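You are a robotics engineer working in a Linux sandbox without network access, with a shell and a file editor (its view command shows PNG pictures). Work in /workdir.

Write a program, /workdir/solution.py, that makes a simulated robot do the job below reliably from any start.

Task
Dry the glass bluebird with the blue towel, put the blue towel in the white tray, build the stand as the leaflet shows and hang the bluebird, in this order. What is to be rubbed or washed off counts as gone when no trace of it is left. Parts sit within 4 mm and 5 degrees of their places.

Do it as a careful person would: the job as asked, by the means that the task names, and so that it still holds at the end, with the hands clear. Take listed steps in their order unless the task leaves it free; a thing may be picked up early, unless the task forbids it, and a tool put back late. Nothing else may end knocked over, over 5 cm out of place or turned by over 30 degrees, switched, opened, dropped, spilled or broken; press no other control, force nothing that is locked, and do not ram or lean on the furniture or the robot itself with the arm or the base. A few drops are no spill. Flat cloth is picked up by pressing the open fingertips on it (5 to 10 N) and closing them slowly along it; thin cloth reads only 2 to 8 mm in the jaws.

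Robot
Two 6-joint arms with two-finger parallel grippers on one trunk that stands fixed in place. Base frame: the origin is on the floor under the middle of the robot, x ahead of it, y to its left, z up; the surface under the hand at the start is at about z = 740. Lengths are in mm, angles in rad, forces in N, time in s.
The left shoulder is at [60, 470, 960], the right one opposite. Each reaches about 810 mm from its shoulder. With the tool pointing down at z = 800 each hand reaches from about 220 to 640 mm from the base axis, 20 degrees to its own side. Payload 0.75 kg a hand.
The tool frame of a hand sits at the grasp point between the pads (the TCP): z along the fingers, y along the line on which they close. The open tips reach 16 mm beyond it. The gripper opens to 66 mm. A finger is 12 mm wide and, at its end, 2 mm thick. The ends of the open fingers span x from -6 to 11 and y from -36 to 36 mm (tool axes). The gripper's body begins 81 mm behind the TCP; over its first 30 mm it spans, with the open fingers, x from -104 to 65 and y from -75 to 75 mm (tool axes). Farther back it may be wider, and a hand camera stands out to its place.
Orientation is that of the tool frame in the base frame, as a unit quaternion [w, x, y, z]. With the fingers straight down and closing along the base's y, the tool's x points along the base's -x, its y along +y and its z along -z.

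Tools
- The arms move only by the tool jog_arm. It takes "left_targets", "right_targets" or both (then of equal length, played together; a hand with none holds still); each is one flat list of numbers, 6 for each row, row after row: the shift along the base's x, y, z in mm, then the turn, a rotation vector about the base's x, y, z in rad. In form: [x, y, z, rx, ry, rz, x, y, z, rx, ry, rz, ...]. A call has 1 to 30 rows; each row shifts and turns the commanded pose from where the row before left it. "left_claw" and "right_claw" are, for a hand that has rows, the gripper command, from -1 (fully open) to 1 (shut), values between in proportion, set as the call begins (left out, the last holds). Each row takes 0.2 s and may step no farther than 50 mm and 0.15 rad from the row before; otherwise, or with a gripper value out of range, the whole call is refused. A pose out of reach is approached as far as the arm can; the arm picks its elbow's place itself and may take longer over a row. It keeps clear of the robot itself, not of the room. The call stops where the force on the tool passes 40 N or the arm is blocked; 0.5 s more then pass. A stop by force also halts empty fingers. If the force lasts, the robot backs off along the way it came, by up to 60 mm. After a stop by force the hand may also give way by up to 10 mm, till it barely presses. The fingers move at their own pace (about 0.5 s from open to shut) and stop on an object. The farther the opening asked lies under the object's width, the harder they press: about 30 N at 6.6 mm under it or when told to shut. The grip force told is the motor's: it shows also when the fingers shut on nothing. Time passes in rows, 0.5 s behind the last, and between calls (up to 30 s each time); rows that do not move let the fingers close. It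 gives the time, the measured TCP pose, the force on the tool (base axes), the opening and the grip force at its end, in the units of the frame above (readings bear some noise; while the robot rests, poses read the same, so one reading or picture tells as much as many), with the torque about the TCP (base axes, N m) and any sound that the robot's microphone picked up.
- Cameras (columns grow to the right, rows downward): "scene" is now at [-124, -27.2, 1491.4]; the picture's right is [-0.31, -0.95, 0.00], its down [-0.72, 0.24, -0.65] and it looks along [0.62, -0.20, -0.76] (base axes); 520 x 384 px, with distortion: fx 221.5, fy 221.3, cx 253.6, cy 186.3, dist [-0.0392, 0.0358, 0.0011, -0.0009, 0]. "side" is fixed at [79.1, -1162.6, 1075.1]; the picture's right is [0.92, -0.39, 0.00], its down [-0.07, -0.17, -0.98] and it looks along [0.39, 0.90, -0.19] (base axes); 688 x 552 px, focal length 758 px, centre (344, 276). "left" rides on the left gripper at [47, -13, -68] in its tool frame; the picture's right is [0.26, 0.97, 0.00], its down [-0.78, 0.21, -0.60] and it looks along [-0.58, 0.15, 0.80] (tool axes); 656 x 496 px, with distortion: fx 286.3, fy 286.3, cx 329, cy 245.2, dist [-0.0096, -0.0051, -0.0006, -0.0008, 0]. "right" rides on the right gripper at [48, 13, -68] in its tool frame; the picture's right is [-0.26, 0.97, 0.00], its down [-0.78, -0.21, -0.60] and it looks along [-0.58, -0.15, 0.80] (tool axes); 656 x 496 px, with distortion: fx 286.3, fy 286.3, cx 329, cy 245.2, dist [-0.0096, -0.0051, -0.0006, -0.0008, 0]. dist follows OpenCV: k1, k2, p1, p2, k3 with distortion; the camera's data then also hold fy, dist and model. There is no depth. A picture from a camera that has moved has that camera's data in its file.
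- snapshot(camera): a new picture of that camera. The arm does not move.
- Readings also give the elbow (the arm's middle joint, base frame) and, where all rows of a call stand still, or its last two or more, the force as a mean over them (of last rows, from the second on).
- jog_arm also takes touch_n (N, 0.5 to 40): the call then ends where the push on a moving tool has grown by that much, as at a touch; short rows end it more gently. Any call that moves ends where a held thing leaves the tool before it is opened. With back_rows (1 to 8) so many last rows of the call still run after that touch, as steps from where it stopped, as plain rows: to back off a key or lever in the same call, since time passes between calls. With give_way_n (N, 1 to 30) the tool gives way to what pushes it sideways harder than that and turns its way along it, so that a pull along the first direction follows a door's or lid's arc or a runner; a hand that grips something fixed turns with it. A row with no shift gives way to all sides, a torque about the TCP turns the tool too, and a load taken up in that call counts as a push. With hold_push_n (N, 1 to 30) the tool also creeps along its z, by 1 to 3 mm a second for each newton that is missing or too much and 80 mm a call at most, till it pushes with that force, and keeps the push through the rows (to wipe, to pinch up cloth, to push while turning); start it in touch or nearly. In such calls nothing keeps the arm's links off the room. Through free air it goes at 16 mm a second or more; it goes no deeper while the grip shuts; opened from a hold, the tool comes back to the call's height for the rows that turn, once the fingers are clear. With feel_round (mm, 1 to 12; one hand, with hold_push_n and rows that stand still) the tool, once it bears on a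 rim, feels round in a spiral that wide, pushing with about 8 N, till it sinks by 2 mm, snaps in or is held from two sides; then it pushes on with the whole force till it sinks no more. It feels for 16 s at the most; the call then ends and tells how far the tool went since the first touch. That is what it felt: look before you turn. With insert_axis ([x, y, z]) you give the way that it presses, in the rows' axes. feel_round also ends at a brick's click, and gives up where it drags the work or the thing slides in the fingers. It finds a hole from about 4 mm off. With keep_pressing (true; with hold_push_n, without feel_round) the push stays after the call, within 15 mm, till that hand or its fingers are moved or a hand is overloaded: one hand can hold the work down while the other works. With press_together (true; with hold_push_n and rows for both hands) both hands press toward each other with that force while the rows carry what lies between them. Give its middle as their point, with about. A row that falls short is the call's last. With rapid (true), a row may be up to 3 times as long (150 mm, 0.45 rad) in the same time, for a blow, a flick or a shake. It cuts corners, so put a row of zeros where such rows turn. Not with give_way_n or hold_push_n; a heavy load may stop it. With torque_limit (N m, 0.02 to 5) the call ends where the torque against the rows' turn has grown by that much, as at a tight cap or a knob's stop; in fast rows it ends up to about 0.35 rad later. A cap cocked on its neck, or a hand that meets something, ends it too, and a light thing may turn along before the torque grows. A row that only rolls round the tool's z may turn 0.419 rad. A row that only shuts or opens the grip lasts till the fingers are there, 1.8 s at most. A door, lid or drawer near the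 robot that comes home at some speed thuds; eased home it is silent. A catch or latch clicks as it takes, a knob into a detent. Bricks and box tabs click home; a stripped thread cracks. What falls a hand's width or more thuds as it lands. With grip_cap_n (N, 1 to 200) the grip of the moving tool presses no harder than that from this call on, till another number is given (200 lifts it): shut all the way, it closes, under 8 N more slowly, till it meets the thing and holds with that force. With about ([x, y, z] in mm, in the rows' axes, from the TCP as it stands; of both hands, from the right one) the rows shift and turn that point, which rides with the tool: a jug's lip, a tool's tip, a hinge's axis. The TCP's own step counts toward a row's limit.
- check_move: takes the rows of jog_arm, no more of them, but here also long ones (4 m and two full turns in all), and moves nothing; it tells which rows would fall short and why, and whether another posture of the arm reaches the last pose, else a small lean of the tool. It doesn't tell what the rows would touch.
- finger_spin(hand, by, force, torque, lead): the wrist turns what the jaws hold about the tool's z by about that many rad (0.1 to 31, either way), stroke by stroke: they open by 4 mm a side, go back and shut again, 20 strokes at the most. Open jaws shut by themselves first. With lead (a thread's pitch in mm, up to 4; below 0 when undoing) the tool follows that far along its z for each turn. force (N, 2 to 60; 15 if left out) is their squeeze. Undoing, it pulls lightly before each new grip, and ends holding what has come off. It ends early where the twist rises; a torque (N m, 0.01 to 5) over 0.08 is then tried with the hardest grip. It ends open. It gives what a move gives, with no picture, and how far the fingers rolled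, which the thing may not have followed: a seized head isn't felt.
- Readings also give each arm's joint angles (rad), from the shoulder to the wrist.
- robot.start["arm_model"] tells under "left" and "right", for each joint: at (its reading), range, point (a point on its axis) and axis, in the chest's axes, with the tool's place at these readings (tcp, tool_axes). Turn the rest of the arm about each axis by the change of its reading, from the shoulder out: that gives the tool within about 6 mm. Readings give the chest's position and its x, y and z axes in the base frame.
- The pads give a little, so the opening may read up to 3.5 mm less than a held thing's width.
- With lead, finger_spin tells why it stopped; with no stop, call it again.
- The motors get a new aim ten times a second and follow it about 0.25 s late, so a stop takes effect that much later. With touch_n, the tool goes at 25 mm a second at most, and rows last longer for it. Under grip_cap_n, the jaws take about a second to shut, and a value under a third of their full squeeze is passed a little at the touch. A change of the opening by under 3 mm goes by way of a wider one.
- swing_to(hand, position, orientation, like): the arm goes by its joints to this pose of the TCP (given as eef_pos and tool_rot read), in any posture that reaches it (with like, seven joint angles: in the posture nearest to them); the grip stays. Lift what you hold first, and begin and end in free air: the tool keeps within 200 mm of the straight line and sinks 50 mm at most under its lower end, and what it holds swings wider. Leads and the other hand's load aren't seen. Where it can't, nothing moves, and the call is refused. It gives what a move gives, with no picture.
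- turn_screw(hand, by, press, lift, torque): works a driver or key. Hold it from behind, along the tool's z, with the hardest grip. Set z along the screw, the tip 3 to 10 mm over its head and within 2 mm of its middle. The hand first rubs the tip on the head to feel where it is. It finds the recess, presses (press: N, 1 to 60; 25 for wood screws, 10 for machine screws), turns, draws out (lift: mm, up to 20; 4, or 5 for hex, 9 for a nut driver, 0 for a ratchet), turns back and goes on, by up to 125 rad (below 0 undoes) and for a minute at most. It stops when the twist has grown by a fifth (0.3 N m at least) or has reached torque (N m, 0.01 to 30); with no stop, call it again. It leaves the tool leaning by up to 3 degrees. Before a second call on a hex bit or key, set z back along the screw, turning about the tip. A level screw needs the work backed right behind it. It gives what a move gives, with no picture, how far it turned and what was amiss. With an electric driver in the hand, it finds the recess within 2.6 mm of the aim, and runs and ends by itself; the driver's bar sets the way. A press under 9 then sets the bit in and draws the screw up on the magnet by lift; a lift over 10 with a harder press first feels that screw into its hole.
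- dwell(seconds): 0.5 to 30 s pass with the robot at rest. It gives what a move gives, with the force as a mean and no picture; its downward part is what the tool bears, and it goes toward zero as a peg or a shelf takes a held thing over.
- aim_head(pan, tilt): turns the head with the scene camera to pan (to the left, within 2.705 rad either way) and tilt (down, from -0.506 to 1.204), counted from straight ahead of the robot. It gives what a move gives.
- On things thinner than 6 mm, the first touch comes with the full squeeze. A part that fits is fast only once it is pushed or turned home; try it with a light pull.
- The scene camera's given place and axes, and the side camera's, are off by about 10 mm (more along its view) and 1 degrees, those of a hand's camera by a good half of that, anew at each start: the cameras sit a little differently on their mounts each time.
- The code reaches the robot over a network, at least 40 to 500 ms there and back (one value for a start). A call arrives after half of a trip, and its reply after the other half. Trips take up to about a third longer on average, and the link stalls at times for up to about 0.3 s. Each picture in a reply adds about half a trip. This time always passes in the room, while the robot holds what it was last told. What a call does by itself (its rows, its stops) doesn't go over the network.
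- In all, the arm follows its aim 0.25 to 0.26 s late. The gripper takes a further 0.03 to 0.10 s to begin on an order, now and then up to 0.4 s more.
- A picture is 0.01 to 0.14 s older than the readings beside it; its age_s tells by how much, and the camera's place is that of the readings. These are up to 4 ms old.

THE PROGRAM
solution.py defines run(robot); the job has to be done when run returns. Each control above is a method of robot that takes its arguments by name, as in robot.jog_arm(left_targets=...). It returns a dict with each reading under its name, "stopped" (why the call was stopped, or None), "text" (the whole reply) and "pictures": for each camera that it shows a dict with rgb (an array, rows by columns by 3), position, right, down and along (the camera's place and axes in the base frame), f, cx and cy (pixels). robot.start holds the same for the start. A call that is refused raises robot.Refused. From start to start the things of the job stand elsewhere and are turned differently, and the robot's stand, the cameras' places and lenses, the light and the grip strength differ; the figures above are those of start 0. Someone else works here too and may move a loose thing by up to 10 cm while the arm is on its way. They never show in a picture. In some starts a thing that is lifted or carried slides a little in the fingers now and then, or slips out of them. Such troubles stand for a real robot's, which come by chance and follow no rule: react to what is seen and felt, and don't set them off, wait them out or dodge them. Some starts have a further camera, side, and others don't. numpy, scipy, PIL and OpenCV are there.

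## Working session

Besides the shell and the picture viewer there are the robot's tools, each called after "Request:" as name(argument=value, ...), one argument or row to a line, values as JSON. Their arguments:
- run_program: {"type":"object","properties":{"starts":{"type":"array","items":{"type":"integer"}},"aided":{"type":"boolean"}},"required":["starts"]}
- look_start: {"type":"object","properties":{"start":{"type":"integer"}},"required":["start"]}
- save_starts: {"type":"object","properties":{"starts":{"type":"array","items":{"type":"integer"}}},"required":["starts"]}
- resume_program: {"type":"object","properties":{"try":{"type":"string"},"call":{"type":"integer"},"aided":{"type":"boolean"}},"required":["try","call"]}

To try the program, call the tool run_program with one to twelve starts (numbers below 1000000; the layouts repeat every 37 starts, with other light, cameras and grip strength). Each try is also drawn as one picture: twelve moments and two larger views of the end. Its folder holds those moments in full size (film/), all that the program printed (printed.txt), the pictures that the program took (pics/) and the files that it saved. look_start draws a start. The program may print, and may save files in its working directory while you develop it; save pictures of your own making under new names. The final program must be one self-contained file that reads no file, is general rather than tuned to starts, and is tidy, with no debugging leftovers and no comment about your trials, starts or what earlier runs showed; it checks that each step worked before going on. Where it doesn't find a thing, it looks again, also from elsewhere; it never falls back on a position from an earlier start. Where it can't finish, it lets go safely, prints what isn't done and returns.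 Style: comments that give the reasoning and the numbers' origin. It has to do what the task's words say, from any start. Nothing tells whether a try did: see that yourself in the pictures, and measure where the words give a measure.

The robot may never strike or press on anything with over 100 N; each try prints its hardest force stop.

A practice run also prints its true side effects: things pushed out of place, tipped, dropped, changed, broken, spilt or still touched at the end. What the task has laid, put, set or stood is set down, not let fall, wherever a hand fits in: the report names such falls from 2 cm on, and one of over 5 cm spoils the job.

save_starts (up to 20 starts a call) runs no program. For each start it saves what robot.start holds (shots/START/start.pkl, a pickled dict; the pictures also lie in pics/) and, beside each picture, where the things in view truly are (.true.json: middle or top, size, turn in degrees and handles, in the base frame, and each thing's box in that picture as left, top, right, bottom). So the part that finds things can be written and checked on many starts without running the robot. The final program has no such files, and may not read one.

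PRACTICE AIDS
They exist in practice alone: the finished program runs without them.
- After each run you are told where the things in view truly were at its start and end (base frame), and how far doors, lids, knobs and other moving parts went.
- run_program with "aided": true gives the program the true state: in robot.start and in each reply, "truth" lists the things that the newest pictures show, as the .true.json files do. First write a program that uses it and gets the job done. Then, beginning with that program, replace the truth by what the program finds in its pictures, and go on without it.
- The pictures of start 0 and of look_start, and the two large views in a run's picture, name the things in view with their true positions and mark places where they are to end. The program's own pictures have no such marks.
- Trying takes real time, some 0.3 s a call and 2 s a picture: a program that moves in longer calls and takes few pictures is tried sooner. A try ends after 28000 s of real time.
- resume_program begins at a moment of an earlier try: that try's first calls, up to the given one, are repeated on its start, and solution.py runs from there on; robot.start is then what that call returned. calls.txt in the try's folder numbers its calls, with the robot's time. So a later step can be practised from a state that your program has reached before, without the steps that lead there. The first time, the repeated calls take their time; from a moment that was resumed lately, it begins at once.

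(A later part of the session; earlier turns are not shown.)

```bash
cd /workdir && cat src/g_rig.py
```

```text
# ----------------------------------------------------------------------------------------------
# The robot as a whole: what stands in its way, and looking
# ----------------------------------------------------------------------------------------------
HOME = {"left": pose((300, 400, 1050), tool_axes(0, 0)), "right": pose((300, -560, 1050), tool_axes(0, 0))}
ROOM = {"table": Box((150, -1500, 600), (1200, 900, TABLE)), "platform": Box((-400, -700, 600), (185, 700, 835))}
# Until the table has been surveyed, anything as tall as an upright may stand on it, and a leaflet at its back.
UNSEEN = {"unseen": Box((200, -1500, 600), (1200, 900, TABLE + 215)), "unseen back": Box((590, -1500, 600), (1200, 900, TABLE + 275))}
# Overlapping patches that cover each arm's part of the table, from the middle outward.
ZONES = {"right": [(530, -20), (460, -250), (640, -330), (520, -470)], "left": [(530, 0), (440, 190), (640, 20)]}
# What a thing may lie on or against; these must not mask it in a search.
PARTNERS = {"bird": ("block",), "holder": RODS, "upright": ("holder", "bar"), "bar": ("hook",), "hook": ("bar", "holder"),
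            "towel": ("base", "bird", "block", "bar", "holder", "hook")}


def patch(centre, half_x, half_y):
    return grid((-half_x, 0, half_x), (-half_y, 0, half_y), 0) + centre


def fresh_lines(views, centre, novelty=1.0, rise=1.0, front=np.zeros(3)):
    """Rates lines of sight: they should have that rise (1: from straight above), go toward front
    and differ from those of the views."""
    used = [unit(view.camera[:3, 3] - centre) for view in views]

    def worth(lines):
        apart = np.min([np.linalg.norm(unit(lines) - u, axis=1) for u in used] + [np.full(len(lines), 0.7)], 0)
        return novelty * apart - (2 if rise == 1 else 4) * np.abs(unit(lines)[:, 2] - rise) + 3 * unit(lines) @ front
    return worth


class Rig:
    def __init__(self, robot):
        self.robot, self.last = robot, robot.start
        self.rng, self.belief, self.touching = np.random.default_rng(1), Belief(), False
        self.room, self.lost, self.kept = dict(ROOM), set(), 0
        self.low, self.high = np.full(2, 1e4), np.full(2, -1e4)     # the bounds of the job's things and the bare table beside them
        self.arms = self.left, self.right = Arm(self, "left"), Arm(self, "right")

    def call(self, name, **arguments):
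        self.last = getattr(self.robot, name)(**arguments)
        for arm in self.arms:
            q = inverse(arm.side, arm.reading())
            if np.isfinite(q).all():
                self.belief.move_arm(arm.side, q)
        return self.last

    def lose(self, name):
        """The thing is not where it was. Its old place only tells where to begin to look."""
        if self.belief.parent[name]:
            self.belief.attach(name, None)
        self.lost.add(name)

    def check_grips(self):
        for arm in self.arms:
            if arm.held and arm.opening < arm.least_gap:
                name, arm.held = arm.held, None
                self.lose(name)
                raise Trouble("the %s slipped out of the %s hand" % (name, arm.side))

    def things(self):
        return [name for name in self.belief.value if name.split()[-1] in KINDS and kind_of(name).solids and name not in self.lost]

    def obstacles(self, ignore=()):
        boxes = [box for name, box in self.room.items() if name not in ignore]
        if "unseen" not in self.room:       # other people's things lie to the right of the job's, and a leaflet stands behind them
            boxes += [Box((150, -1500, 600), (1200, self.low[1] - 25, TABLE + 22)), Box((590, -1500, 600), (1200, self.low[1] - 110, TABLE + 275))]
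        for name in self.things():
            if name not in ignore and name not in (self.left.held, self.right.held):
                boxes += [box.moved(self.belief[name]) for box in kind_of(name).solids]
        return boxes

    @contextlib.contextmanager
    def reserving(self, placed):
        """Counts things as if they stood at these places too; placed holds (name, pose)."""
        before = self.room
        self.room = {**before, **{(len(before), k, j): box.moved(T) for k, (name, T) in enumerate(placed) for j, box in enumerate(kind_of(name).solids)}}
        try:
            yield
        finally:
            self.room = before

    def park(self, arm):
        if arm.miss(HOME[arm.side]) > 30 and not any(arm.travel(HOME[arm.side], margin) for margin in (25, 12, 5)):
            raise Trouble("the %s arm has no free way back" % arm.side)

    def viewpoints(self, arm, points, distance, worth, through, margin):
        """Tool poses, best first, from which the hand's camera has the points in free sight, from
        not much farther than distance. worth rates the lines from the points to the camera;
        through names the things that the points belong to."""
        n, mount, lens = 6000, self.belief.value[arm.side + " camera"], arm.lens
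        lens.hidden = finger_mask(lens, mount, arm.opening)
        # Draw the tool's axes about the outward direction, and the spot in the picture.
        out = points.mean(0) - SHOULDER[arm.side]
        R = tool_axes(np.arctan2(out[1], out[0]) + self.rng.normal(size=n) * 0.9, self.rng.uniform(-0.3, 1.9, n), self.rng.uniform(-2.9, 2.9, n))
        spot = self.rng.uniform((-0.55, -0.6, 1), (0.55, 0.4, 1), (n, 3))
        far = distance * np.exp(self.rng.uniform(0, 0.8, n))
        sight = (R @ (unit(spot) @ mount[:3, :3].T)[..., None])[..., 0] * far[:, None]
        T = pose(points.mean(0) - sight - R @ mount[:3, 3], R)
        q = inverse(arm.side, T)
        keep = (joint_room(q) > 0.06) & (sight[:, 2] < 0.25 * far)
        T, q, sight, far = T[keep], q[keep], sight[keep], far[keep]
        cameras = T @ mount
        eyes = cameras[:, None, :3, 3]
        pixels = lens.pixel((points - eyes) @ cameras[:, :3, :3], np.eye(4))
        seen = np.all([lens.sees(pixels + d) for d in ((25, 0), (-25, 0), (0, 25), (0, -25))], 0)
        seen &= ~balls_block(arm.other.balls(arm.other.posture, load=False), points, eyes)
        for name in set(self.things()) - set(through):
            for box in kind_of(name).solids:
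                seen &= box.moved(self.belief[name]).entry(points, eyes - points) > 1
        score = 4 * seen.mean(1) - np.log(far / distance) - 0.12 * np.linalg.norm(q - arm.posture, axis=1) + worth(-sight)
        best = [k for k in np.argsort(-score)[:600] if seen[k].any()]
        for k in range(0, len(best), 50):
            yield from T[best[k:k + 50]][arm.room(q[best[k:k + 50]]) > margin]

    def view(self, arm, points, distance, worth, through, margin=22.0):
        for T in itertools.islice(self.viewpoints(arm, points, distance, worth, through, margin), 0, 60, 12):
            if arm.travel(T, margin):
                return arm.look()
        return None

    def keep(self, view):
        """Gives a view its own camera pose in the belief, so that it serves after the arm has moved
        on. The last ten are kept."""
        name, self.kept = "view %d" % (self.kept % 10), self.kept + 1
        self.belief.put(name, np.eye(4), np.zeros(6), view.name)
        self.belief.attach(name, None)
        view.name, view.number = name, self.kept
        return view

    def overview(self, points, distance, earlier=(), novelty=1.0, rise=1.0, front=np.zeros(3)):
        """A kept view of the points by the nearer free arm, in a list that is empty if there is none."""
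        centre = points.mean(0)
        for arm in sorted((a for a in self.arms if not a.held), key=lambda a: norm(centre + 200 * front - SHOULDER[a.side])):
            if not arm.other.held and norm(arm.other.tool[:2, 3] - centre[:2]) < 380:
                self.park(arm.other)
            arm.jaws(66)
            view = self.view(arm, points, distance, fresh_lines(earlier, centre, novelty, rise, front), set(self.things()) - {"leaflet"}, 25)
            if view is not None:
                return [self.keep(view)]
        return []

    def edge_fit(self, views, name, tries=2, found=None):
        return self.belief.fit(views, [name], [other for other in self.things() if other != name], tries, self.rng, found)

    def trusted(self, fit, share=0.5):
        """Corrects the belief by a fit if enough of the edges were where they should be."""
        good = bool(fit.count >= 12 and fit.share > share and fit.surprise < 40)
        if good:
            self.belief.accept(fit)
        return good

    def match(self, view, name, tries=2):
        return self.trusted(self.edge_fit([view], name, tries))

    def sights(self, views, name):
        masks = set(self.things()) - {name, *PARTNERS.get(name.split()[-1], ())}
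        for view in views:
            view.camera = self.belief[view.name]
        return [Sight(view, [box.moved(self.belief[other]) for other in masks for box in kind_of(other).covers]) for view in views]

    def note(self, name):
        self.lost.discard(name)
        if name != "leaflet":
            corners = at(self.belief[name], kind_of(name).corners)[:, :2]
            self.low, self.high = np.minimum(self.low, corners.min(0)), np.maximum(self.high, corners.max(0))

    def adopt(self, views, name, poses, spread, share):
        """Starts the thing anew at whichever of the poses its edges bear out best, if any."""
        before, best = self.belief.state(), None
        for T in poses:
            self.belief.put(name, T, spread)
            fit = self.edge_fit(views, name, 4, T)
            if best is None or fit.score > best[0].score:
                best = fit, self.belief.state()
        self.belief.restore(best[1])
        if not self.trusted(best[0], share):
            self.belief.restore(before)
            return False
        self.note(name)
        return True

    def spot(self, views, name):
        """Finds a thing in the views, also where someone has moved it; tells whether it did."""
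        known, kind = name in self.things(), kind_of(name)
        stay = self.edge_fit(views, name, 4) if known else None
        if name == "hook" or (known and self.belief.parent[name]):      # a search in one view cannot tell their poses
            return known and self.trusted(stay, 0.55)
        sights, looks = self.sights(views, name), LOOKS[name.split()[-1]]
        found, value = search(sights, looks, kind.rests, self.rng)
        if value > 0.72 and not (known and likeness(sights, looks, self.belief[name][None])[0] > value - 0.06):
            share = max(0.6, stay.share + 0.1 if known else 0)
            if known and self.trusted(self.edge_fit(views, name, 2, found), share):       # it was the arm that was off
                return True
            if self.adopt(views, name, [found @ twin for twin in kind.twins], lying(40, 0.2), share):
                return True
        return known and self.trusted(stay, 0.55)

    def spot_towel(self, views):
        found = find_towel(self.sights(views, "towel"))
        if found is None:
            return False
        self.belief.put("towel", shifted(found, (self.support(found[:3, 3], "towel") - TABLE) * EZ), lying(5, 0.1))
        self.note("towel")
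        return True

    def support(self, point, name):
        """The height of what the open fingertips would meet about that point."""
        above = ring(point, 30, 8) * (1, 1, 0) + (TABLE + 70) * EZ
        return TABLE + 70 - min(box.entry(above, 0 * above - EZ).min() for box in self.obstacles((name, *RODS)))

    def spot_hook(self, views):
        """Brass lumps in the views are looked at from near by, till one proves to be the hook."""
        sights, tried = self.sights(views, "hook"), [np.zeros(3)]
        for _ in range(3):
            cube, value = find_cube(sights, self.rng, lambda p: on_table(p) & (np.linalg.norm(p[..., None, :] - tried, axis=-1).min(-1) > 40))
            if value < 0.6:
                break
            tried.append(cube)
            close = []
            for distance in (150, 120, 120):
                close += self.overview(patch(cube, 25, 25), distance, close, 3.0)
                near = self.sights(close, "hook")
                better, value = find_cube(near, self.rng, lambda p: np.linalg.norm(p - tried[-1], axis=-1) < 45)
                if value < 0.6:
                    break
                cube = better
                if len(close) > 1:
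                    T, misfit = find_hook(near, cube, self.rng)
                    if misfit < 2.2 and self.adopt(close, "hook", [T], loose(10, 0.15), 0.62):
                        return True
        return False

    def find(self, views, name):
        if name == "towel":
            return self.spot_towel(views)
        return self.spot(views, name) or (name == "hook" and self.spot_hook(views))

    def match_all(self, view, name):
        """Matches what the thing stands on or hangs from, from the bottom up, then the thing itself."""
        parent = self.belief.parent[name]
        if parent in KINDS:
            self.match_all(view, parent)
        return self.match(view, name)

    def seated(self, name):
        """Whether a thing that sits in another is seen there, in up to three views from the side."""
        points, views = at(self.belief[name], kind_of(name).corners[::3]), []
        for _ in range(3):
            views += self.overview(points, 200, views, 2.0, 0.35, self.belief[name][:3, 2] * (name == "bird"))
            if views and self.match_all(views[-1], name):
                return True
        self.lose(name)
        return False

    def locate(self, name):
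        """Looks for a thing at its last place, then in a seat that it may have dropped into, then
        about that place, then all over the table."""
        places = [(patch(vec(x, y, TABLE), 130, 180), 380) for zones in ZONES.values() for x, y in zones]
        if name in self.belief.value:
            last = self.belief[name]
            if self.belief.parent[name] and self.seated(name):
                return
            for T, spread, parent in (seats[name] for seats in (STORED, SEATS) if name in seats and name in self.lost):
                if norm(at(self.belief[parent], T[:3, 3]) - last[:3, 3]) < 70:
                    self.belief.put(name, T, spread, parent)
                    self.lost.discard(name)
                    if self.seated(name):
                        return
            corners = at(last, kind_of(name).corners)
            centre, half = corners.mean(0), np.ptp(corners, axis=0) / 2
            below = vec(*centre[:2], TABLE)
            places.sort(key=lambda place: norm(place[0].mean(0) - below))
            places = [(patch(below, 150, 150), 330)] * 2 + places
            if name not in self.lost:
                places.insert(0, (patch(centre, half[0] + 10, half[1] + 10), 110 + 0.9 * norm(half)))
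        views = []
        for k, (points, distance) in enumerate(places):
            views += self.overview(points, distance, views[-2:])
            views = [view for view in views[-4:] if view.number > self.kept - 10]
            if views and self.find(views, name):
                return
            if k and name in self.things():
                self.lose(name)
        raise Trouble("the %s was not found" % name)

    def calibrate(self, arm):
        """The fingers in their own camera's picture tell where that camera really sits."""
        names, before, good = ["%s finger%+d" % (arm.side, s) for s in (-1, 1)], self.belief.state(), True
        for opening in (45, 66):
            arm.jaws(opening)
            view = arm.look()
            view.hidden[:] = False
            for s, name in zip((-1, 1), names):
                self.belief.put(name, pose((0, s * arm.opening / 2, 0)), loose(0.05, 0.0005), arm.side)
            good = good and self.trusted(self.belief.fit([view], names, (), 16, self.rng), 0.75)
        if not good:        # a dark background hides the dark fingers; a later view will serve
            self.belief.restore(before)
        return good

    def survey(self):
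        """Both hands look over the table from above. The base is easy to tell in a single view, so
        it calibrates the arms; the other things are then sought in all the views together."""
        self.room.update(UNSEEN)
        belief, calibrated, views = self.belief, set(), []
        wanted = ("base", "leaflet", "holder", "bird", "tray", "bar", "towel")
        for _ in range(3):
            earlier, views = views, []
            for arm in (self.left, self.right):
                self.park(arm.other)
                for x, y in ZONES[arm.side]:
                    points = patch(vec(x, y, TABLE), 130, 180)
                    view = self.view(arm, points, 380, fresh_lines(earlier + views, points.mean(0)), wanted, 25)
                    if view is not None:
                        if arm not in calibrated and self.calibrate(arm):
                            calibrated.add(arm)
                            view = arm.look()
                        self.spot([view], "base")
                        views.append(self.keep(view))
            for name in wanted:
                if name not in belief.value and self.find(views, name):
                    if name == "bird":
                        belief.put("block", flat(*belief[name][:2, 3], yaw_of(belief[name])), lying(2, 0.02))
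                    for rod in RODS if name == "holder" else ():
                        belief.put(rod, *STORED[rod])
            if len(calibrated) == 2 and all(name in belief.value for name in wanted):
                break
        else:
            raise Trouble("not found: " + (", ".join(name for name in wanted if name not in belief.value) or "the fingers in their cameras"))
        self.room = dict(ROOM)
        edge = bare_up_to(self.sights(views, "table"), self.low[0], self.low[1] - 25)
        if not self.spot_hook(views):
            self.locate("hook")
        self.low[1] = min(self.low[1], edge + 45)
```

```bash
cd /workdir && cat src/h_hands.py
```

```text
# ----------------------------------------------------------------------------------------------
# Picking up, setting down and lining up
# ----------------------------------------------------------------------------------------------
BACK = pose((0, 0, -35))        # from a grasp to where the hand begins its straight way in
RISE = 45.0                     # lifts an upright clear of its 32 mm deep hole
RELAY = 4.0                     # the cost of setting a thing down to take it anew
PINCH = 12.0                    # from the towel's grasp to 8 mm under it: the arm gives about 1 mm for each newton


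class Goals:
    """Poses that a thing may be brought to, each with a cost; it comes from lead away."""

    def __init__(self, poses, costs=0.0, lead=RISE * EZ):
        self.poses, self.costs, self.lead = np.array(poses), np.zeros(len(poses)) + costs, lead


class Hands(Rig):
    def __init__(self, robot):
        super().__init__(robot)
        self.taken_from = {}

    def go(self, arm, T, margin=18.0, speed=180.0):
        """Travels to T; the other arm makes room if it must."""
        q = inverse(arm.side, T)
        if arm.room(q) < min(30, arm.room(q, ("other arm",)) - 1):
            self.park(arm.other)
        if not arm.travel(T, margin, speed):
            self.park(arm.other)
            if not any(arm.travel(T, less, speed) for less in (margin, margin / 2)):
                raise Trouble("no free way for the %s arm" % arm.side)

    def strains(self, arm, name, places, grasps, slack=0.0, lead=RISE * EZ):
        """For each of the thing's places and each grasp, the strain there, backed off and lead away."""
        T, opening = np.asarray(places)[:, None] @ grasps, kind_of(name).grasps.widths.max() + kind_of(name).grasps.play
        cost = arm.strain(T, opening, (name,), slack)
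        for other in (T @ BACK, shifted(T, lead)):
            ok = np.isfinite(cost)
            cost[ok] = np.maximum(cost[ok], arm.strain(other[ok], opening, (name,), slack))
        return cost

    def pick_costs(self, arm, name):
        """For each hold the least cost of taking the thing where it is, and the grasp that has it."""
        grasps = kind_of(name).grasps
        cost = (grasps.costs + self.strains(arm, name, [self.belief[name]], grasps.poses)[0]).reshape(len(grasps.holds), -1)
        return cost.min(1), cost.argmin(1) + cost.shape[1] * np.arange(len(cost))

    def put_costs(self, arm, name, goals, which):
        """For each hold in which, the least cost of bringing the thing to a goal."""
        holds = kind_of(name).grasps.holds
        cost = np.full(len(holds), np.inf)
        if which.any() and len(goals.poses):
            cost[which] = (self.strains(arm, name, goals.poses, holds[which], 0.0, goals.lead) + goals.costs[:, None]).min(0)
        return cost

    def choose(self, name, goals, picks):
        """The cost, arm and grasp that best suit both the thing's present place and a goal."""
        options = []
        for arm, (cost, grasp) in picks.items():
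            cost = cost + self.put_costs(arm, name, goals, np.isfinite(cost))
            options.append((cost.min(), arm, grasp[cost.argmin()]))
        return min(options, key=lambda option: option[0])

    def holder_of(self, name):
        return next((arm for arm in self.arms if arm.held == name), None)

    def free_places(self, name):
        """Places to lay the thing down, and the cost of each. Half of them are chosen to suit the way
        it is held, or can be taken. The draw is fixed, so that a planned place comes up again."""
        kind, n, rng, holder = kind_of(name), 6000, np.random.default_rng(0), self.holder_of(name)
        home, soft = self.taken_from[name] if holder else self.belief[name], name == "towel"
        near = np.linspace(0, 1, n)[:, None] ** 1.5 * rng.normal(size=(n, 3)) * (200, 200, 1 if soft else 6)
        places = pose(np.c_[home[:2, 3] + near[:, :2], np.full(n, TABLE)], about(2, yaw_of(home) + near[:, 2])) @ kind.rests[rng.integers(len(kind.rests), size=n)]
        corners, luck = at(places, kind.corners)[..., :2], 12 * rng.random(n)
        gaps = np.full(n, -np.inf)
        inside = np.all((corners > self.low - 5) & (corners < np.minimum(self.high + 5, (680, 1e4))), (1, 2))
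        if inside.any():
            gaps[inside] = clearance(moved_balls(places[inside], kind.balls), self.obstacles((name, "table")))
        order = np.argsort(luck - np.minimum(gaps, 30))[:1000]
        order, suits = order[gaps[order] > (-6 if soft else 8)], []
        for arm in [holder] if holder else self.arms:
            if holder:
                holds = inv(self.belief.value[name])[None]
            else:
                cost = self.pick_costs(arm, name)[0]
                holds = kind.grasps.holds[np.argsort(cost)[:min(10, np.isfinite(cost).sum())]]
            suits.append(np.isfinite(self.strains(arm, name, places[order], holds, 1.5 if holder else 0.0)).any(1))
        half = {"towel": 30, "hook": 350}.get(name, 100)      # the hook has many ways to lie
        order = np.union1d(order[:half], order[np.any(suits, 0)][:half])
        return places[order], RELAY + 8 / (gaps[order] + 10)

    def relay(self, name, costs):
        """costs(arm, holds wanted) is what each hold costs at one end of the thing's way. Returns
        the free places with their costs from that end, and the holds' costs with up to two of these
        places in between."""
        grasps, (places, fees) = kind_of(name).grasps, self.free_places(name)
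        steps = {arm: self.strains(arm, name, places, grasps.holds) for arm in self.arms}
        costs = {arm: costs(arm, np.isfinite(steps[arm]).any(0)) for arm in self.arms}
        for _ in range(2):
            value = fees + np.min([(steps[arm] + costs[arm]).min(1) for arm in self.arms], 0)
            costs = {arm: np.minimum(costs[arm], grasps.hold_costs + (steps[arm] + value[:, None]).min(0, initial=np.inf)) for arm in self.arms}
        return Goals(places[np.isfinite(value)], value[np.isfinite(value)]), costs

    def stations(self, name, goals):
        """Free places, each with the cost of going on from there to the goals."""
        return self.relay(name, lambda arm, wanted: kind_of(name).grasps.hold_costs + self.put_costs(arm, name, goals, wanted))[0]

    def best_goal(self, arm, goals):
        """The goal that suits the way the thing is really held, or None."""
        cost = self.strains(arm, arm.held, goals.poses.reshape(-1, 4, 4), inv(self.belief.value[arm.held])[None], 1.5, goals.lead)[:, 0] + goals.costs
        return goals.poses[cost.argmin()] if np.isfinite(cost).any() else None

    def free_hands(self, keep=None):
        for arm in self.arms:
            if arm.held and arm.held != keep:
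                self.put_by(arm, Goals([self.taken_from[arm.held]]))

    def fetch(self, name, goals):
        """Gets the thing into a hand so that it can go to one of the goals, if need be by laying it
        down on the way. Returns the arm and that goal."""
        self.free_hands(name)
        for _ in range(8):
            arm = self.holder_of(name)
            if arm:
                goal = self.best_goal(arm, goals)
                if goal is not None:
                    return arm, goal
                self.put_by(arm, goals)
            self.locate(name)
            picks = {arm: self.pick_costs(arm, name) for arm in self.arms}
            best = self.choose(name, goals, picks)
            if best[0] > 2 * RELAY:
                best = min(best, self.choose(name, self.stations(name, goals), picks), key=lambda option: option[0])
            if not np.isfinite(best[0]):
                break
            self.take(best[1], name, best[2])
        raise Trouble("no hand can get a fitting hold of the %s" % name)

    def take(self, arm, name, k):
        """Takes the thing with its grasp k, and lifts it unless it is the base."""
        belief, grasps, planned = self.belief, kind_of(name).grasps, self.belief[name]
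        G, hold, width = grasps.poses[k], grasps.holds[grasps.hold[k]], grasps.widths[grasps.hold[k]]
        self.taken_from[name] = planned
        if name == "towel":
            return self.pinch(arm, G)
        arm.jaws(grasps.widths.max() + grasps.play)
        self.go(arm, planned @ G @ BACK)
        arm.way_back = [arm.tool]
        for back in (14, 0):
            if not self.spot([arm.look()], name):
                raise Trouble("the %s is not where it was" % name)
            change = gap_between(planned @ G, belief[name] @ G)
            if norm(change[:3]) > 15 or norm(change[3:]) > 0.25:
                raise Trouble("the %s has been moved" % name)
            arm.line(belief[name] @ G @ pose((0, 0, -back)), speed=30)
        self.match(arm.look(), name)
        if arm.miss(belief[name] @ G) > 0.8:
            arm.settle(belief[name] @ G)
        off = gap_between(np.eye(4), inv(arm.tool) @ belief[name] @ G) * (1, 0, 1, 0, 1, 0)     # the pads square it up
        self.touching = True
        arm.jaws(0)
        if not -4.0 < arm.opening - width < 3.0 + 15 * grasps.slants[k]:
            raise Trouble("the jaws read %.1f mm on the %s" % (arm.opening, name))
        held, askew = nudged(np.eye(4), off) @ inv(hold), 0.012 + 0.5 * grasps.slants[k]
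        belief.put(name, held, spread_about(vec(1.5, 0.2, 1.5, 0, 0.04, 0) + askew * vec(8, 0, 8, 1, 0.3, 1), held[:3, 3]), arm.side)
        arm.held, arm.least_gap = name, max(width - 8, 1.0)
        if name != "base":
            self.lift(arm, RISE)
            self.check_hold(arm)

    def lift(self, arm, height):
        arm.way_back = [shifted(arm.tool, height * EZ)]
        arm.line(shifted(arm.tool, 10 * EZ), speed=20)
        arm.line(*arm.way_back)
        self.touching = False

    def pinch(self, arm, G):
        """The open fingertips press on the cloth and close along it in steps."""
        belief = self.belief
        arm.jaws(66)
        self.go(arm, shifted(belief["towel"] @ G, 60 * EZ))
        sights, points = self.sights([arm.look()], "towel"), at(belief["towel"], np.vstack([ring(6 * EZ, r, 16) for r in (25, 50)]))
        blue, seen = sights[0].read(points, sights[0].view.colours["blue"])
        if np.sum(seen & (blue < 0.2)) > 0.3 * seen.sum():
            raise Trouble("the towel is not where it was")
        arm.way_back, self.touching = [arm.tool], True
        arm.line(shifted(belief["towel"] @ G, -PINCH * EZ))
        for opening in (50, 35, 20, 8, 0):
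            arm.jaws(opening)
        if arm.opening < 0.8:
            raise Trouble("the fingers shut on no cloth")
        belief.put("towel", inv(G), loose(5, 0.1), arm.side)
        arm.held, arm.least_gap = "towel", 0.6
        self.lift(arm, 70)

    def check_hold(self, arm):
        """Sees anew how the thing sits between the pads, for it may have slid or turned there."""
        name, view, before = arm.held, arm.look(), self.belief.state()
        self.belief.loosen(name, spread_about(vec(9, 0.1, 9, 0.01, 0.15, 0.01), self.belief.value[name][:3, 3]))
        wide, loosened = self.edge_fit([view], name, 16), self.belief.state()
        self.belief.restore(before)
        self.belief.loosen(name, spread_about(vec(2.5, 0.05, 2.5, 0.002, 0.04, 0.002), self.belief.value[name][:3, 3]))
        fit = self.edge_fit([view], name, 3)
        if wide.share > fit.share + 0.08:
            self.belief.restore(loosened)
            fit = wide
        return self.trusted(fit, 0.45)

    def tool_for(self, arm, place):
        """The tool pose that puts the held thing at place."""
        return place @ inv(self.belief.value[arm.held])

    def let_go(self, arm, T, spread, parent=None):
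        """Opens the jaws and backs off; the thing is then taken to be at T in the parent's frame."""
        name, arm.held = arm.held, None
        self.belief.put(name, T, spread, parent)
        arm.way_back = [shifted(arm.tool, 60 * EZ) if name == "towel" else arm.tool @ BACK]
        arm.jaws(min(arm.opening + kind_of(name).grasps.play - 2, 66))
        arm.line(*arm.way_back)
        self.touching, arm.way_on = False, []

    def set_down(self, arm, place):
        name = arm.held
        self.go(arm, self.tool_for(arm, shifted(place, (70 if name == "towel" else RISE) * EZ)), 35 if name == "towel" else 18)
        if name != "towel":
            self.check_hold(arm)
        arm.way_back = [arm.tool]
        arm.line(self.tool_for(arm, shifted(place, 5 * EZ)))
        self.touching = True
        arm.line(self.tool_for(arm, shifted(place, -1.5 * EZ)), speed=15)
        self.let_go(arm, place, loose(3, 0.12) if name == "hook" else lying(4, 0.08))
        self.note(name)

    def put_by(self, arm, goals):
        """Lays the held thing on the table, where it can best be taken on to the goals."""
        place = self.best_goal(arm, self.stations(arm.held, goals))
        if place is None:
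            raise Trouble("there is no free place for the %s" % arm.held)
        self.set_down(arm, place)

    def watch(self, watcher, name, point, target, distance):
        """Takes the watcher to where it learns most about how a point of one thing lies to the target."""
        known = np.linalg.inv(self.belief.between(name, point, target) + 0.01 * np.eye(3))

        def worth(lines):       # from 17 to 45 degrees up: flatter hides the holes, steeper the part's end
            e, blur = unit(lines), 0.1 + 0.0012 * np.linalg.norm(lines, axis=1)
            left = np.linalg.inv(known + (np.eye(3) - e[:, :, None] * e[:, None, :]) / blur[:, None, None] ** 2)
            slope = np.maximum(0.3 - e[:, 2], e[:, 2] - 0.7).clip(0)
            return -0.8 * np.log(left[:, 0, 0] + left[:, 1, 1] + 0.3 * left[:, 2, 2]) - 8 * slope

        spots = at(self.belief[name], point) + np.vstack([np.zeros(3), 18 * np.eye(3), -18 * np.eye(3)])
        return self.view(watcher, spots, distance, worth, (target, name))

    def recover(self):
        """Takes the hands out of touch the way they came."""
        for arm in self.arms:
            way, arm.way_back, arm.way_on = arm.way_back, [], []
            try:
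                if arm.held == "base":
                    self.let_go(arm, flat(*self.belief["base"][:2, 3], yaw_of(self.belief["base"])), lying(8, 0.12))
                elif way:
                    if not arm.held and arm.value("grasp_force") > 3:
                        arm.jaws(min(arm.opening + 14, 66))
                    arm.line(*way, speed=30)
            except Trouble as trouble:
                print("Backing off:", trouble)
        self.touching = False
```

```bash
cd /workdir && cat src/i_job.py
```

```text
# ----------------------------------------------------------------------------------------------
# The job
# ----------------------------------------------------------------------------------------------
# The turns that leave a part the same.
SAME = {"upright": about(2, degrees(0, 360, 15)), "hook": [np.eye(3)], "bar": [about(2, a) @ about(0, b) for a in (0, np.pi) for b in (0, np.pi)]}
# The way of the ring's middle in the hook's frame: from in front of the tip down into the dip.
RING_WAY = np.array([(0, -84, 8), (0, -54, 8), (0, -48, 8), (0, -40, 5.5), WIRE[2]])
# The panes' middles in an order that keeps the fingertips on the glass. They stay over the block
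# too, for pressing on the overhang would tip the bird.
WIPE_TOUR = np.clip([PANES[k][1].mean(0) for k in (3, 0, 3, 1, 2, 5, 6, 13, 7, 8, 11, 12, 13, 10, 9, 4, 3)], (-30, -62, 0), (30, 48, 9))
WIPE_TOUR[1, 1] = 48
TOUCH_HEIGHT = 7.5  # of the fingertips over the block when they rest on the bird with the cloth between
# Dry panes stay under 0.045 and wet ones pass 0.1; the small head pane is mostly lead, which shines by itself.
WET = np.where(np.arange(len(PANES)) == 9, 0.16, 0.06)


def goals_of(name, stand):
    """Where a part may go, for a base at stand. The bird faces the front, and may come a little
    turned or with its tail forward, since it swings true by itself."""
    if name != "bird":
        return Goals(stand @ PARTS[name] @ pose(R=SAME[name.split()[-1]]), 0.0, (60 if name in RODS else 50) * EZ)
    swings = [(yaw, lean) for yaw in (0, -0.2, 0.2) for lean in (0, 0.17)]
    return Goals([stand @ PARTS["hook"] @ pose(WIRE[2], about(2, yaw) @ about(0, np.pi / 2 - lean)) @ pose(-RING) for yaw, lean in swings],
                 [4 * abs(yaw) + 4 * lean for yaw, lean in swings], stand[:3, :3] @ (RING_WAY[0] - WIRE[2]))


def stand_up_to(name, stand):
    """The base and the parts that are in place before this one."""
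    return [("base", stand)] + [(part, stand @ T) for part, T in itertools.takewhile(lambda item: item[0] != name, PARTS.items())]


def drags(starts, rng):
    """For each start (x, y, yaw) a random way to drag the base by one socket: straight, round and
    straight again. It is too heavy to lift, and turns about its far end like a trailer; 30 mm or
    more of pull for each radian let the grip follow that. Returns the ends held and the ways."""
    n = len(starts)
    end, angle = rng.choice((-1, 1), n), rng.uniform(-2.2, 2.2, (n, 1))
    first, then, radius = (rng.uniform(low, 130, (n, 1)).clip(least) for low, least in ((-130, 0), (0, 0), (-50, 30)))
    angle *= rng.random((n, 1)) ** 0.4
    pulls = np.hstack([np.tile(part, count) / count for part, count in ((first, 6), (radius * np.abs(angle), 20), (then, 6))])
    yaws = starts[:, 2:] + angle * ramp(np.arange(33), 6, 26)
    ahead = end[:, None, None] * np.stack([np.cos(yaws), np.sin(yaws)], -1)
    tails = np.cumsum(np.concatenate([starts[:, None, :2] - 100 * ahead[:, :1], pulls[..., None] * ahead[:, 1:]], 1), 1)
    return end, np.concatenate([tails + 100 * ahead, yaws[..., None]], -1)


def socket_distance(states, end, side):
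    """From a shoulder, seen from above."""
    sockets = states[..., :2] + SOCKET_X * np.asarray(end)[..., None] * np.stack([np.cos(states[..., 2]), np.sin(states[..., 2])], -1)
    return np.linalg.norm(sockets - SHOULDER[side][:2], axis=-1)


def planar(states):
    return pose(np.concatenate([states[..., :2], np.full(states.shape[:-1] + (1,), TABLE)], -1), about(2, states[..., 2]))


class Job(Hands):
    site = np.eye(4)        # where the base has been set ready

    def tray_goals(self):
        """The towel's long side goes along the tray's."""
        return Goals([self.belief["tray"] @ pose((0, 0, 8), about(2, a)) for a in (-np.pi / 2, np.pi / 2)])

    def wipe(self, depth):
        belief = self.belief
        tour = at(belief["bird"], WIPE_TOUR * (1, 1, 0) + (TOUCH_HEIGHT - 4) * EZ)
        far = tour[np.linalg.norm(tour - SHOULDER["left"], axis=1).argmax()]
        turns = about(2, degrees(0, 360, 15))
        arm, _ = self.fetch("towel", Goals(pose(far + 4 * EZ, turns)))
        ways = self.tool_for(arm, pose(tour, turns[:, None]))
        turned = np.linalg.norm(turn_of(ways[:, 0, :3, :3] @ arm.tool[:3, :3].T), axis=1)
        way = ways[np.argmin(arm.strain(ways, 2, ("bird", "block"), 1.5).max(1) + 0.1 * turned)]
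        self.go(arm, shifted(way[0], 70 * EZ), 35)
        self.touching = True
        way = shifted(way, -depth * EZ)
        for strokes in (way[:1], way[1:], way[-2::-1]):
            arm.way_back = [shifted(strokes[-1], 70 * EZ)]
            arm.line(*strokes, speed=35)
        self.lift(arm, 70)
        self.put_by(arm, self.tray_goals())

    def wet_panes(self):
        """Looks at the bird closely from several sides. A lamp's reflection shows from one side only
        and a bead from all, so the views vote on each pane; one that none shows counts as wet."""
        self.locate("bird")
        views, wet, dry = [], np.zeros(len(PANES)), np.zeros(len(PANES))
        for _ in range(5):
            points = at(self.belief["bird"], grid((-45, 40), (-70, 0, 60), BIRD_FACE))
            for view in self.overview(points, 130, views, 1.5):
                views.append(view)
                if self.match(view, "bird", 4):
                    view.camera = self.belief[view.name]
                    reading = glints(view, self.belief["bird"])
                    wet, dry = wet + (reading >= WET), dry + (reading < WET)
            if np.all(np.maximum(wet, dry) >= 2):
                break
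        return int(np.sum(wet >= dry))

    def dry_bird(self):
        """Each further round presses harder: 5 mm under the touch gives some 6 N."""
        for depth in (5.0, 7.0, 8.0):
            self.attempt(self.wipe, depth)
            if not self.attempt(self.wet_panes):
                return
        print("Some panes of the bluebird still glint after three rounds of wiping.")

    def stow_towel(self):
        self.locate("tray")
        self.set_down(*self.fetch("towel", self.tray_goals()))
        self.locate("tray")
        self.locate("towel")
        if np.abs(at(inv(self.belief["tray"]), self.belief["towel"][:3, 3])[:2]).max() > 25:
            raise Trouble("the towel hangs over the tray's rim")

    def footprints(self, ignore):
        """Points along the outlines of all that the base could run into."""
        points = []
        for name in set(self.things()) - {"base", "bird", *RODS, *ignore}:
            for box in kind_of(name).solids:
                (hx, hy, hz), T = box.half, self.belief[name] @ box.frame
                points += [at(T, border(-hx, hx, -hy, hy, z, 12)) for z in (-hz, hz)[:1 + (name in ("hook", "bar"))]]
        return np.vstack(points)[:, :2].astype(np.float32)

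    def slab_gaps(self, ways, points):
        """The least gap between the slab and the points, or the front of the known table, along each way."""
        gaps = []
        for x, y, yaw in np.moveaxis(ways.astype(np.float32), 0, -1)[..., None]:
            c, s, dx, dy = np.cos(yaw), np.sin(yaw), points[:, 0] - x, points[:, 1] - y
            apart = np.maximum(np.abs(c * dx + s * dy) - 100, np.abs(c * dy - s * dx) - 45).min(1)
            gaps.append(np.minimum(apart, (x - 100 * np.abs(c) - 45 * np.abs(s))[:, 0] - self.low[0] + 10))
        return np.array(gaps).T

    def build_cost(self, stand, picks, limit=np.inf):
        """How well the hands could build the stand and hang the bird with the base at stand."""
        total, was = 0.0, self.lost
        self.lost = was | {"base"}
        for name in ("bird", "hook", "bar", *RODS[::-1]):
            with self.reserving(stand_up_to(name, stand)):
                total += self.choose(name, goals_of(name, stand), picks[name])[0]
            if total >= limit:
                break
        self.lost = was
        return total if total < limit else np.inf

    def drag_grasp(self, end, way):
        """The cost, arm and grasp for one drag."""
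        grasps, options = KINDS["base"].grasps, []
        which = np.flatnonzero(grasps.poses[:, 0, 3] * end > 0)
        for arm in self.arms:
            cost, able = grasps.costs[which], np.arange(len(which))
            worst = self.strains(arm, "base", planar(way[[0, -1]]), grasps.poses[which]).max(0)
            able = able[np.isfinite(worst)]
            worst[able] = np.maximum(worst[able], arm.strain(planar(way[4:-1:4])[:, None] @ grasps.poses[which[able]], 35, ("base",)).max(0, initial=0))
            options.append(((cost + worst).min(), arm, which[(cost + worst).argmin()]))
        return min(options, key=lambda option: option[0])

    def drag_plans(self, ignore):
        """Random plans of up to three drags that keep clear of things and within 700 mm of a shoulder,
        each as (cost, ends held, ways). They are grouped by where they lead, the cheapest first."""
        start, cells = vec(*self.belief["base"][:2, 3], yaw_of(self.belief["base"])), {}
        points = self.footprints(ignore)
        points = points[np.linalg.norm(points - start[:2], axis=1) < 380]
        least = min(12.0, self.slab_gaps(start[None, None], points)[0, 0] - 1)
        level = [(0.0, [], [])]
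        for _ in range(3):
            parents = [level[k] for k in self.rng.integers(len(level), size=2000)]
            ends, ways = drags(np.array([ways[-1][-1] if ways else start for _, _, ways in parents]), self.rng)
            gaps = self.slab_gaps(ways, points)
            far = np.min([np.maximum.accumulate(socket_distance(ways, ends[:, None], side), 1) for side in SHOULDER], 0)
            counts = np.logical_and.accumulate((gaps > least) & (far < 700), 1).sum(1)
            for (cost, before, earlier), end, way, gap, reach, count in zip(parents, ends, ways, gaps, far, counts):
                for n in range(count, 4, -4):
                    length = np.linalg.norm(np.diff(way[:n] * (1, 1, 100), axis=0), axis=1).sum()
                    own = 1.5 + length / 300 + 15 / (gap[3:n].min().clip(0) + 5) + 15 / (gap[n - 1].clip(0) + 5) + 2 * ramp(reach[n - 1], 590, 700)
                    if length > 20:
                        cell = tuple(np.round(vec(*way[n - 1, :2], wrap(way[n - 1, 2])) / (25, 25, 0.2)))
                        cells.setdefault(cell, []).append((cost + own, before + [end], earlier + [way[:n]]))
            cells = {cell: sorted(plans, key=lambda plan: plan[0])[:4] for cell, plans in cells.items()}
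            level = [plans[0] for plans in cells.values()] or level
        return list(cells.values())

    def plan_base(self, picks, limit, ignore=()):
        """The cheapest plan that ends in a place fit for building; None if none comes under the limit."""
        groups = self.drag_plans(ignore) if limit > 5 else []
        if not groups:
            return None
        # The whole cost takes long to reckon, so the places are first sorted by what asks most of them:
        # hanging the bird, and the right arm's reach to the farther socket.
        states = np.array([plans[0][2][-1][-1] for plans in groups])
        hung, was = goals_of("bird", np.eye(4)).poses[0], self.lost
        self.lost = was | {"base", *ignore}
        hanging = [(self.strains(arm, "bird", planar(states) @ hung, KINDS["bird"].grasps.holds) + picks["bird"][arm][0]).min(1) for arm in self.arms]
        reaching = np.maximum(*[socket_distance(states, end, "right") for end in (-1, 1)])
        rank = [plans[0][0] for plans in groups] + np.min(hanging, 0) + np.maximum(reaching - 560, 0) / 15
        self.lost, best, reckoned = was | set(ignore), None, 0
        for k in np.argsort(rank)[:min(200, np.isfinite(rank).sum())]:
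            for cost, ends, ways in groups[k]:
                cost += sum(0.5 * self.drag_grasp(end, way)[0] for end, way in zip(ends, ways))
                if cost < limit:
                    cost, reckoned = cost + self.build_cost(planar(ways[-1][-1]), picks, limit - cost), reckoned + 1
                    if cost < limit:
                        best, limit = (cost, ends, ways), cost
                    break
            if reckoned >= (24 if np.isfinite(limit) else 120):
                break
        self.lost = was
        return best

    def drag(self, end, way):
        cost, arm, k = self.drag_grasp(end, way)
        self.take(arm, "base", k)
        way = way[np.r_[True, np.any(np.diff(way, axis=0) != 0, axis=1)]]
        arm.line(*(planar(way[1:]) @ KINDS["base"].grasps.poses[k]), speed=70)
        self.recover()

    def set_aside(self, name, stand, keep_off=()):
        """Moves a loose part out of the way, to where it can later be taken for its place."""
        with self.reserving([*stand_up_to(name, stand), *keep_off]):
            stations = self.stations(name, goals_of(name, stand))
        self.set_down(*self.fetch(name, stations))

    def place_base(self):
        """The bird has to come from the name plate's side, so the base is turned and pulled to where
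        the arms can work on it. After each drag it is looked at and the rest planned anew."""
        for _ in range(7):
            self.locate("base")
            picks = {name: {arm: self.pick_costs(arm, name) for arm in self.arms} for name in ("bird", "hook", "bar", *RODS)}
            for name in ("hook", "bar"):        # these may be laid down on the way and taken anew
                costs = self.relay(name, lambda arm, _: picks[name][arm][0])[1]
                picks[name] = {arm: (costs[arm], picks[name][arm][1]) for arm in self.arms}
            here = self.build_cost(self.belief["base"], picks)
            plan = self.plan_base(picks, here - 1)
            loose_parts = [name for name in ("hook", "bar") if norm(self.belief[name][:3, 3] - self.belief["base"][:3, 3]) < 330]
            cleared = self.plan_base(picks, (plan[0] if plan else here) - 2 * RELAY, loose_parts) if loose_parts else None
            if (plan or cleared) and any(arm.held for arm in self.arms):
                self.free_hands()
                continue
            if cleared:
                swept = np.vstack(cleared[2])
                in_way = [name for name in loose_parts if self.slab_gaps(swept[None], self.footprints(set(self.things()) - {name})).min() < 25]
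                for name in in_way:
                    self.set_aside(name, planar(swept[-1]), [("base", T @ pose((0, y, 0))) for T in planar(swept[::4]) for y in (-20, 20)])
                plan = cleared
            if plan is None:
                if np.isfinite(here):
                    self.site = self.belief["base"]
                    return
                raise Trouble("no place to build the stand was found")
            self.drag(plan[1][0], plan[2][0])
        raise Trouble("the base did not come to a place fit for building")

    def line_up(self, arm, joints, distance, limit=0.45):
        """The other hand looks till each joint (a point of the held thing, and the part that it meets)
        is known to within limit across."""
        name = arm.held
        for point, target in joints:
            good = 0
            for _ in range(5):
                view = self.watch(arm.other, name, point, target, distance)
                if view is None:
                    continue
                seen = self.match_stand(view, name)
                good += target in seen and name in seen
                if good > (len(joints) == 1) and np.linalg.eigvalsh(self.belief.between(name, point, target)[:2, :2]).max() < limit ** 2:
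                    break
            if not good:
                raise Trouble("the %s and the %s could not be seen together" % (name, target))

    def match_stand(self, view, held):
        """Matches all that has been built, then the held part; returns what was seen."""
        return [name for name in ("base", *filter(self.mounted, PARTS), held) if self.match(view, name)]

    def insert(self, arm, place, depth, joints, distance):
        """place(h) is the held part's pose h above where it begins to enter."""
        name = arm.held
        self.go(arm, self.tool_for(arm, place(30)))
        self.check_hold(arm)
        seated = self.tool_for(arm, place(-depth))
        arm.way_back, arm.way_on = [self.tool_for(arm, place(30))], [seated, seated @ BACK]
        arm.line(self.tool_for(arm, place(13)))
        self.line_up(arm, joints, distance)
        for height in (5, 2):
            arm.line(self.tool_for(arm, place(height)), speed=20)
            self.match_stand(arm.other.look(), name)

        def sunk():
            return -gap_between(place(0), self.belief[name])[2]

        # The command goes on past the mouth: a part that missed it stays behind and presses with a few newtons.
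        self.touching = True
        arm.line(self.tool_for(arm, place(-8)), speed=15)
        if sunk() < 3.5:
            arm.send([arm.command] * 2, hold_push_n=8, feel_round=4, insert_axis=[0, 0, -1])
            if sunk() < 3.5:
                raise Trouble("the %s did not find its hole" % name)
        arm.line(self.tool_for(arm, place(-depth - 4)), speed=20)
        if sunk() < depth - 3:
            arm.send([arm.command] * 10, hold_push_n=14, insert_axis=[0, 0, -1])
            if sunk() < depth - 4:
                raise Trouble("the %s sticks %.0f mm above its seat" % (name, depth - sunk()))

    def fit_rod(self, name):
        belief = self.belief
        arm, goal = self.fetch(name, goals_of(name, belief["base"]))
        goal = inv(belief["base"]) @ goal
        self.insert(arm, lambda h: belief["base"] @ shifted(goal, (SOCKET_TOP - SEAT + h) * EZ), SOCKET_TOP - SEAT, [(np.zeros(3), "base")], 140)
        self.let_go(arm, *SEATS[name])

    def fit_bar(self):
        belief, hook = self.belief, self.belief["hook"]
        if not self.holder_of("bar") and "hook" not in self.lost:
            if clearance(moved_balls(hook, KINDS["hook"].balls), [box.moved(belief["bar"]) for box in KINDS["bar"].solids]) < 4:
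                self.set_aside("hook", belief["base"])
        arm, goal = self.fetch("bar", goals_of("bar", belief["base"]))
        flip = (inv(belief["base"]) @ goal)[:3, :3]

        def place(h):
            a, b = (at(belief[rod], (0, 0, ROD_LENGTH)) for rod in RODS)
            return pose((a + b) / 2 + (BAR_HALF + h) * EZ, about(2, np.arctan2(b[1] - a[1], b[0] - a[0])) @ flip)

        self.insert(arm, place, ROD_LENGTH - ROD_SHOULDER, [(flip.T @ (PARTS[rod][0, 3], 0, -BAR_HALF), rod) for rod in RODS], 140)
        self.let_go(arm, *SEATS["bar"])
        for rod in RODS:
            belief.loosen(rod, vec(0, 0, 0, 0.008, 0.008, 0))

    def fit_hook(self):
        belief = self.belief
        arm, _ = self.fetch("hook", goals_of("hook", belief["base"]))
        self.insert(arm, lambda h: belief["bar"] @ pose((0, 0, BAR_HALF + PEG + h)), PEG, [(-PEG * EZ, "bar")], 120)
        self.let_go(arm, *SEATS["hook"])
        belief.loosen("bar", vec(1.5, 1.5, 0.1, 0.01, 0.001, 0.01))

    def hang_bird(self):
        belief = self.belief
        arm, goal = self.fetch("bird", goals_of("bird", belief["base"]))
        lean = (inv(belief["base"]) @ goal)[:3, :3]

        def tool(ring_place):
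            return self.tool_for(arm, pose(at(belief["hook"], ring_place), belief["base"][:3, :3] @ lean) @ pose(-RING))

        self.go(arm, tool(RING_WAY[0]), speed=100)
        self.check_hold(arm)
        arm.way_back, arm.way_on = [arm.tool], [tool(WIRE[2] - 10 * EZ)]
        arm.line(tool(RING_WAY[1]))
        self.line_up(arm, [(RING, "hook")], 170, 0.8)
        self.match_stand(arm.look(), "bird")
        arm.way_back = [tool(p) for p in RING_WAY[::-1]]
        for p in RING_WAY[2:]:
            arm.line(tool(p), speed=15)
        # Only a ring that is on the wire holds the hand up when that is sent 7 mm lower.
        self.touching = True
        arm.line(tool(WIRE[2] - (RING_DROP + 7) * EZ), speed=15)
        below = WIRE[2, 2] - at(inv(belief["hook"]), at(belief["bird"], RING))[2]
        if below > RING_DROP + 5:
            raise Trouble("the bluebird's ring missed the hook")
        arm.line(tool(WIRE[2] - (below - 0.5) * EZ), speed=15)
        self.let_go(arm, *SEATS["bird"])

    def mounted(self, name):
        return self.belief.parent[name] == SEATS[name][2]

    def mount(self, name):
        if self.holder_of(name):        # a try has failed, perhaps because someone has moved the base
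            self.locate("base")
        if name == RODS[0] and norm(self.belief["base"][:3, 3] - self.site[:3, 3]) > 20:
            self.place_base()
        if name in self.lost:
            self.locate(name)
        if not self.mounted(name):
            {"bar": self.fit_bar, "hook": self.fit_hook, "bird": self.hang_bird}.get(name, lambda: self.fit_rod(name))()
        if not self.seated(name):
            raise Trouble("the %s is not at its place" % name)

    def attempt(self, step, *arguments):
        """Each step takes up from whatever state it finds, so after a trouble it is simply begun again."""
        for tries_left in range(4, -1, -1):
            try:
                return step(*arguments)
            except Trouble as trouble:
                print("Trouble:", trouble)
                self.recover()
                if not tries_left:
                    raise

    def withdraw(self):
        """Lays down whatever is still held and takes both hands clear."""
        for step, *arguments in ((self.free_hands,), (self.park, self.left), (self.park, self.right)):
            try:
                step(*arguments)
            except Trouble as trouble:
                print("Withdrawing:", trouble)


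def run(robot):
    job = Job(robot)
    steps = [("find the things", job.attempt, job.survey), ("dry the bluebird", job.dry_bird),
             ("put the towel in the tray", job.attempt, job.stow_towel), ("set the base ready", job.attempt, job.place_base),
             *[("fit the " + name, job.attempt, job.mount, name) for name in PARTS], ("hang the bluebird", job.attempt, job.mount, "bird")]
    for k, (_, step, *arguments) in enumerate(steps):
        try:
            step(*arguments)
        except Trouble:
            print("Not done: " + "; ".join(title for title, *_ in steps[k:]) + ".")
            break
    job.withdraw()
```

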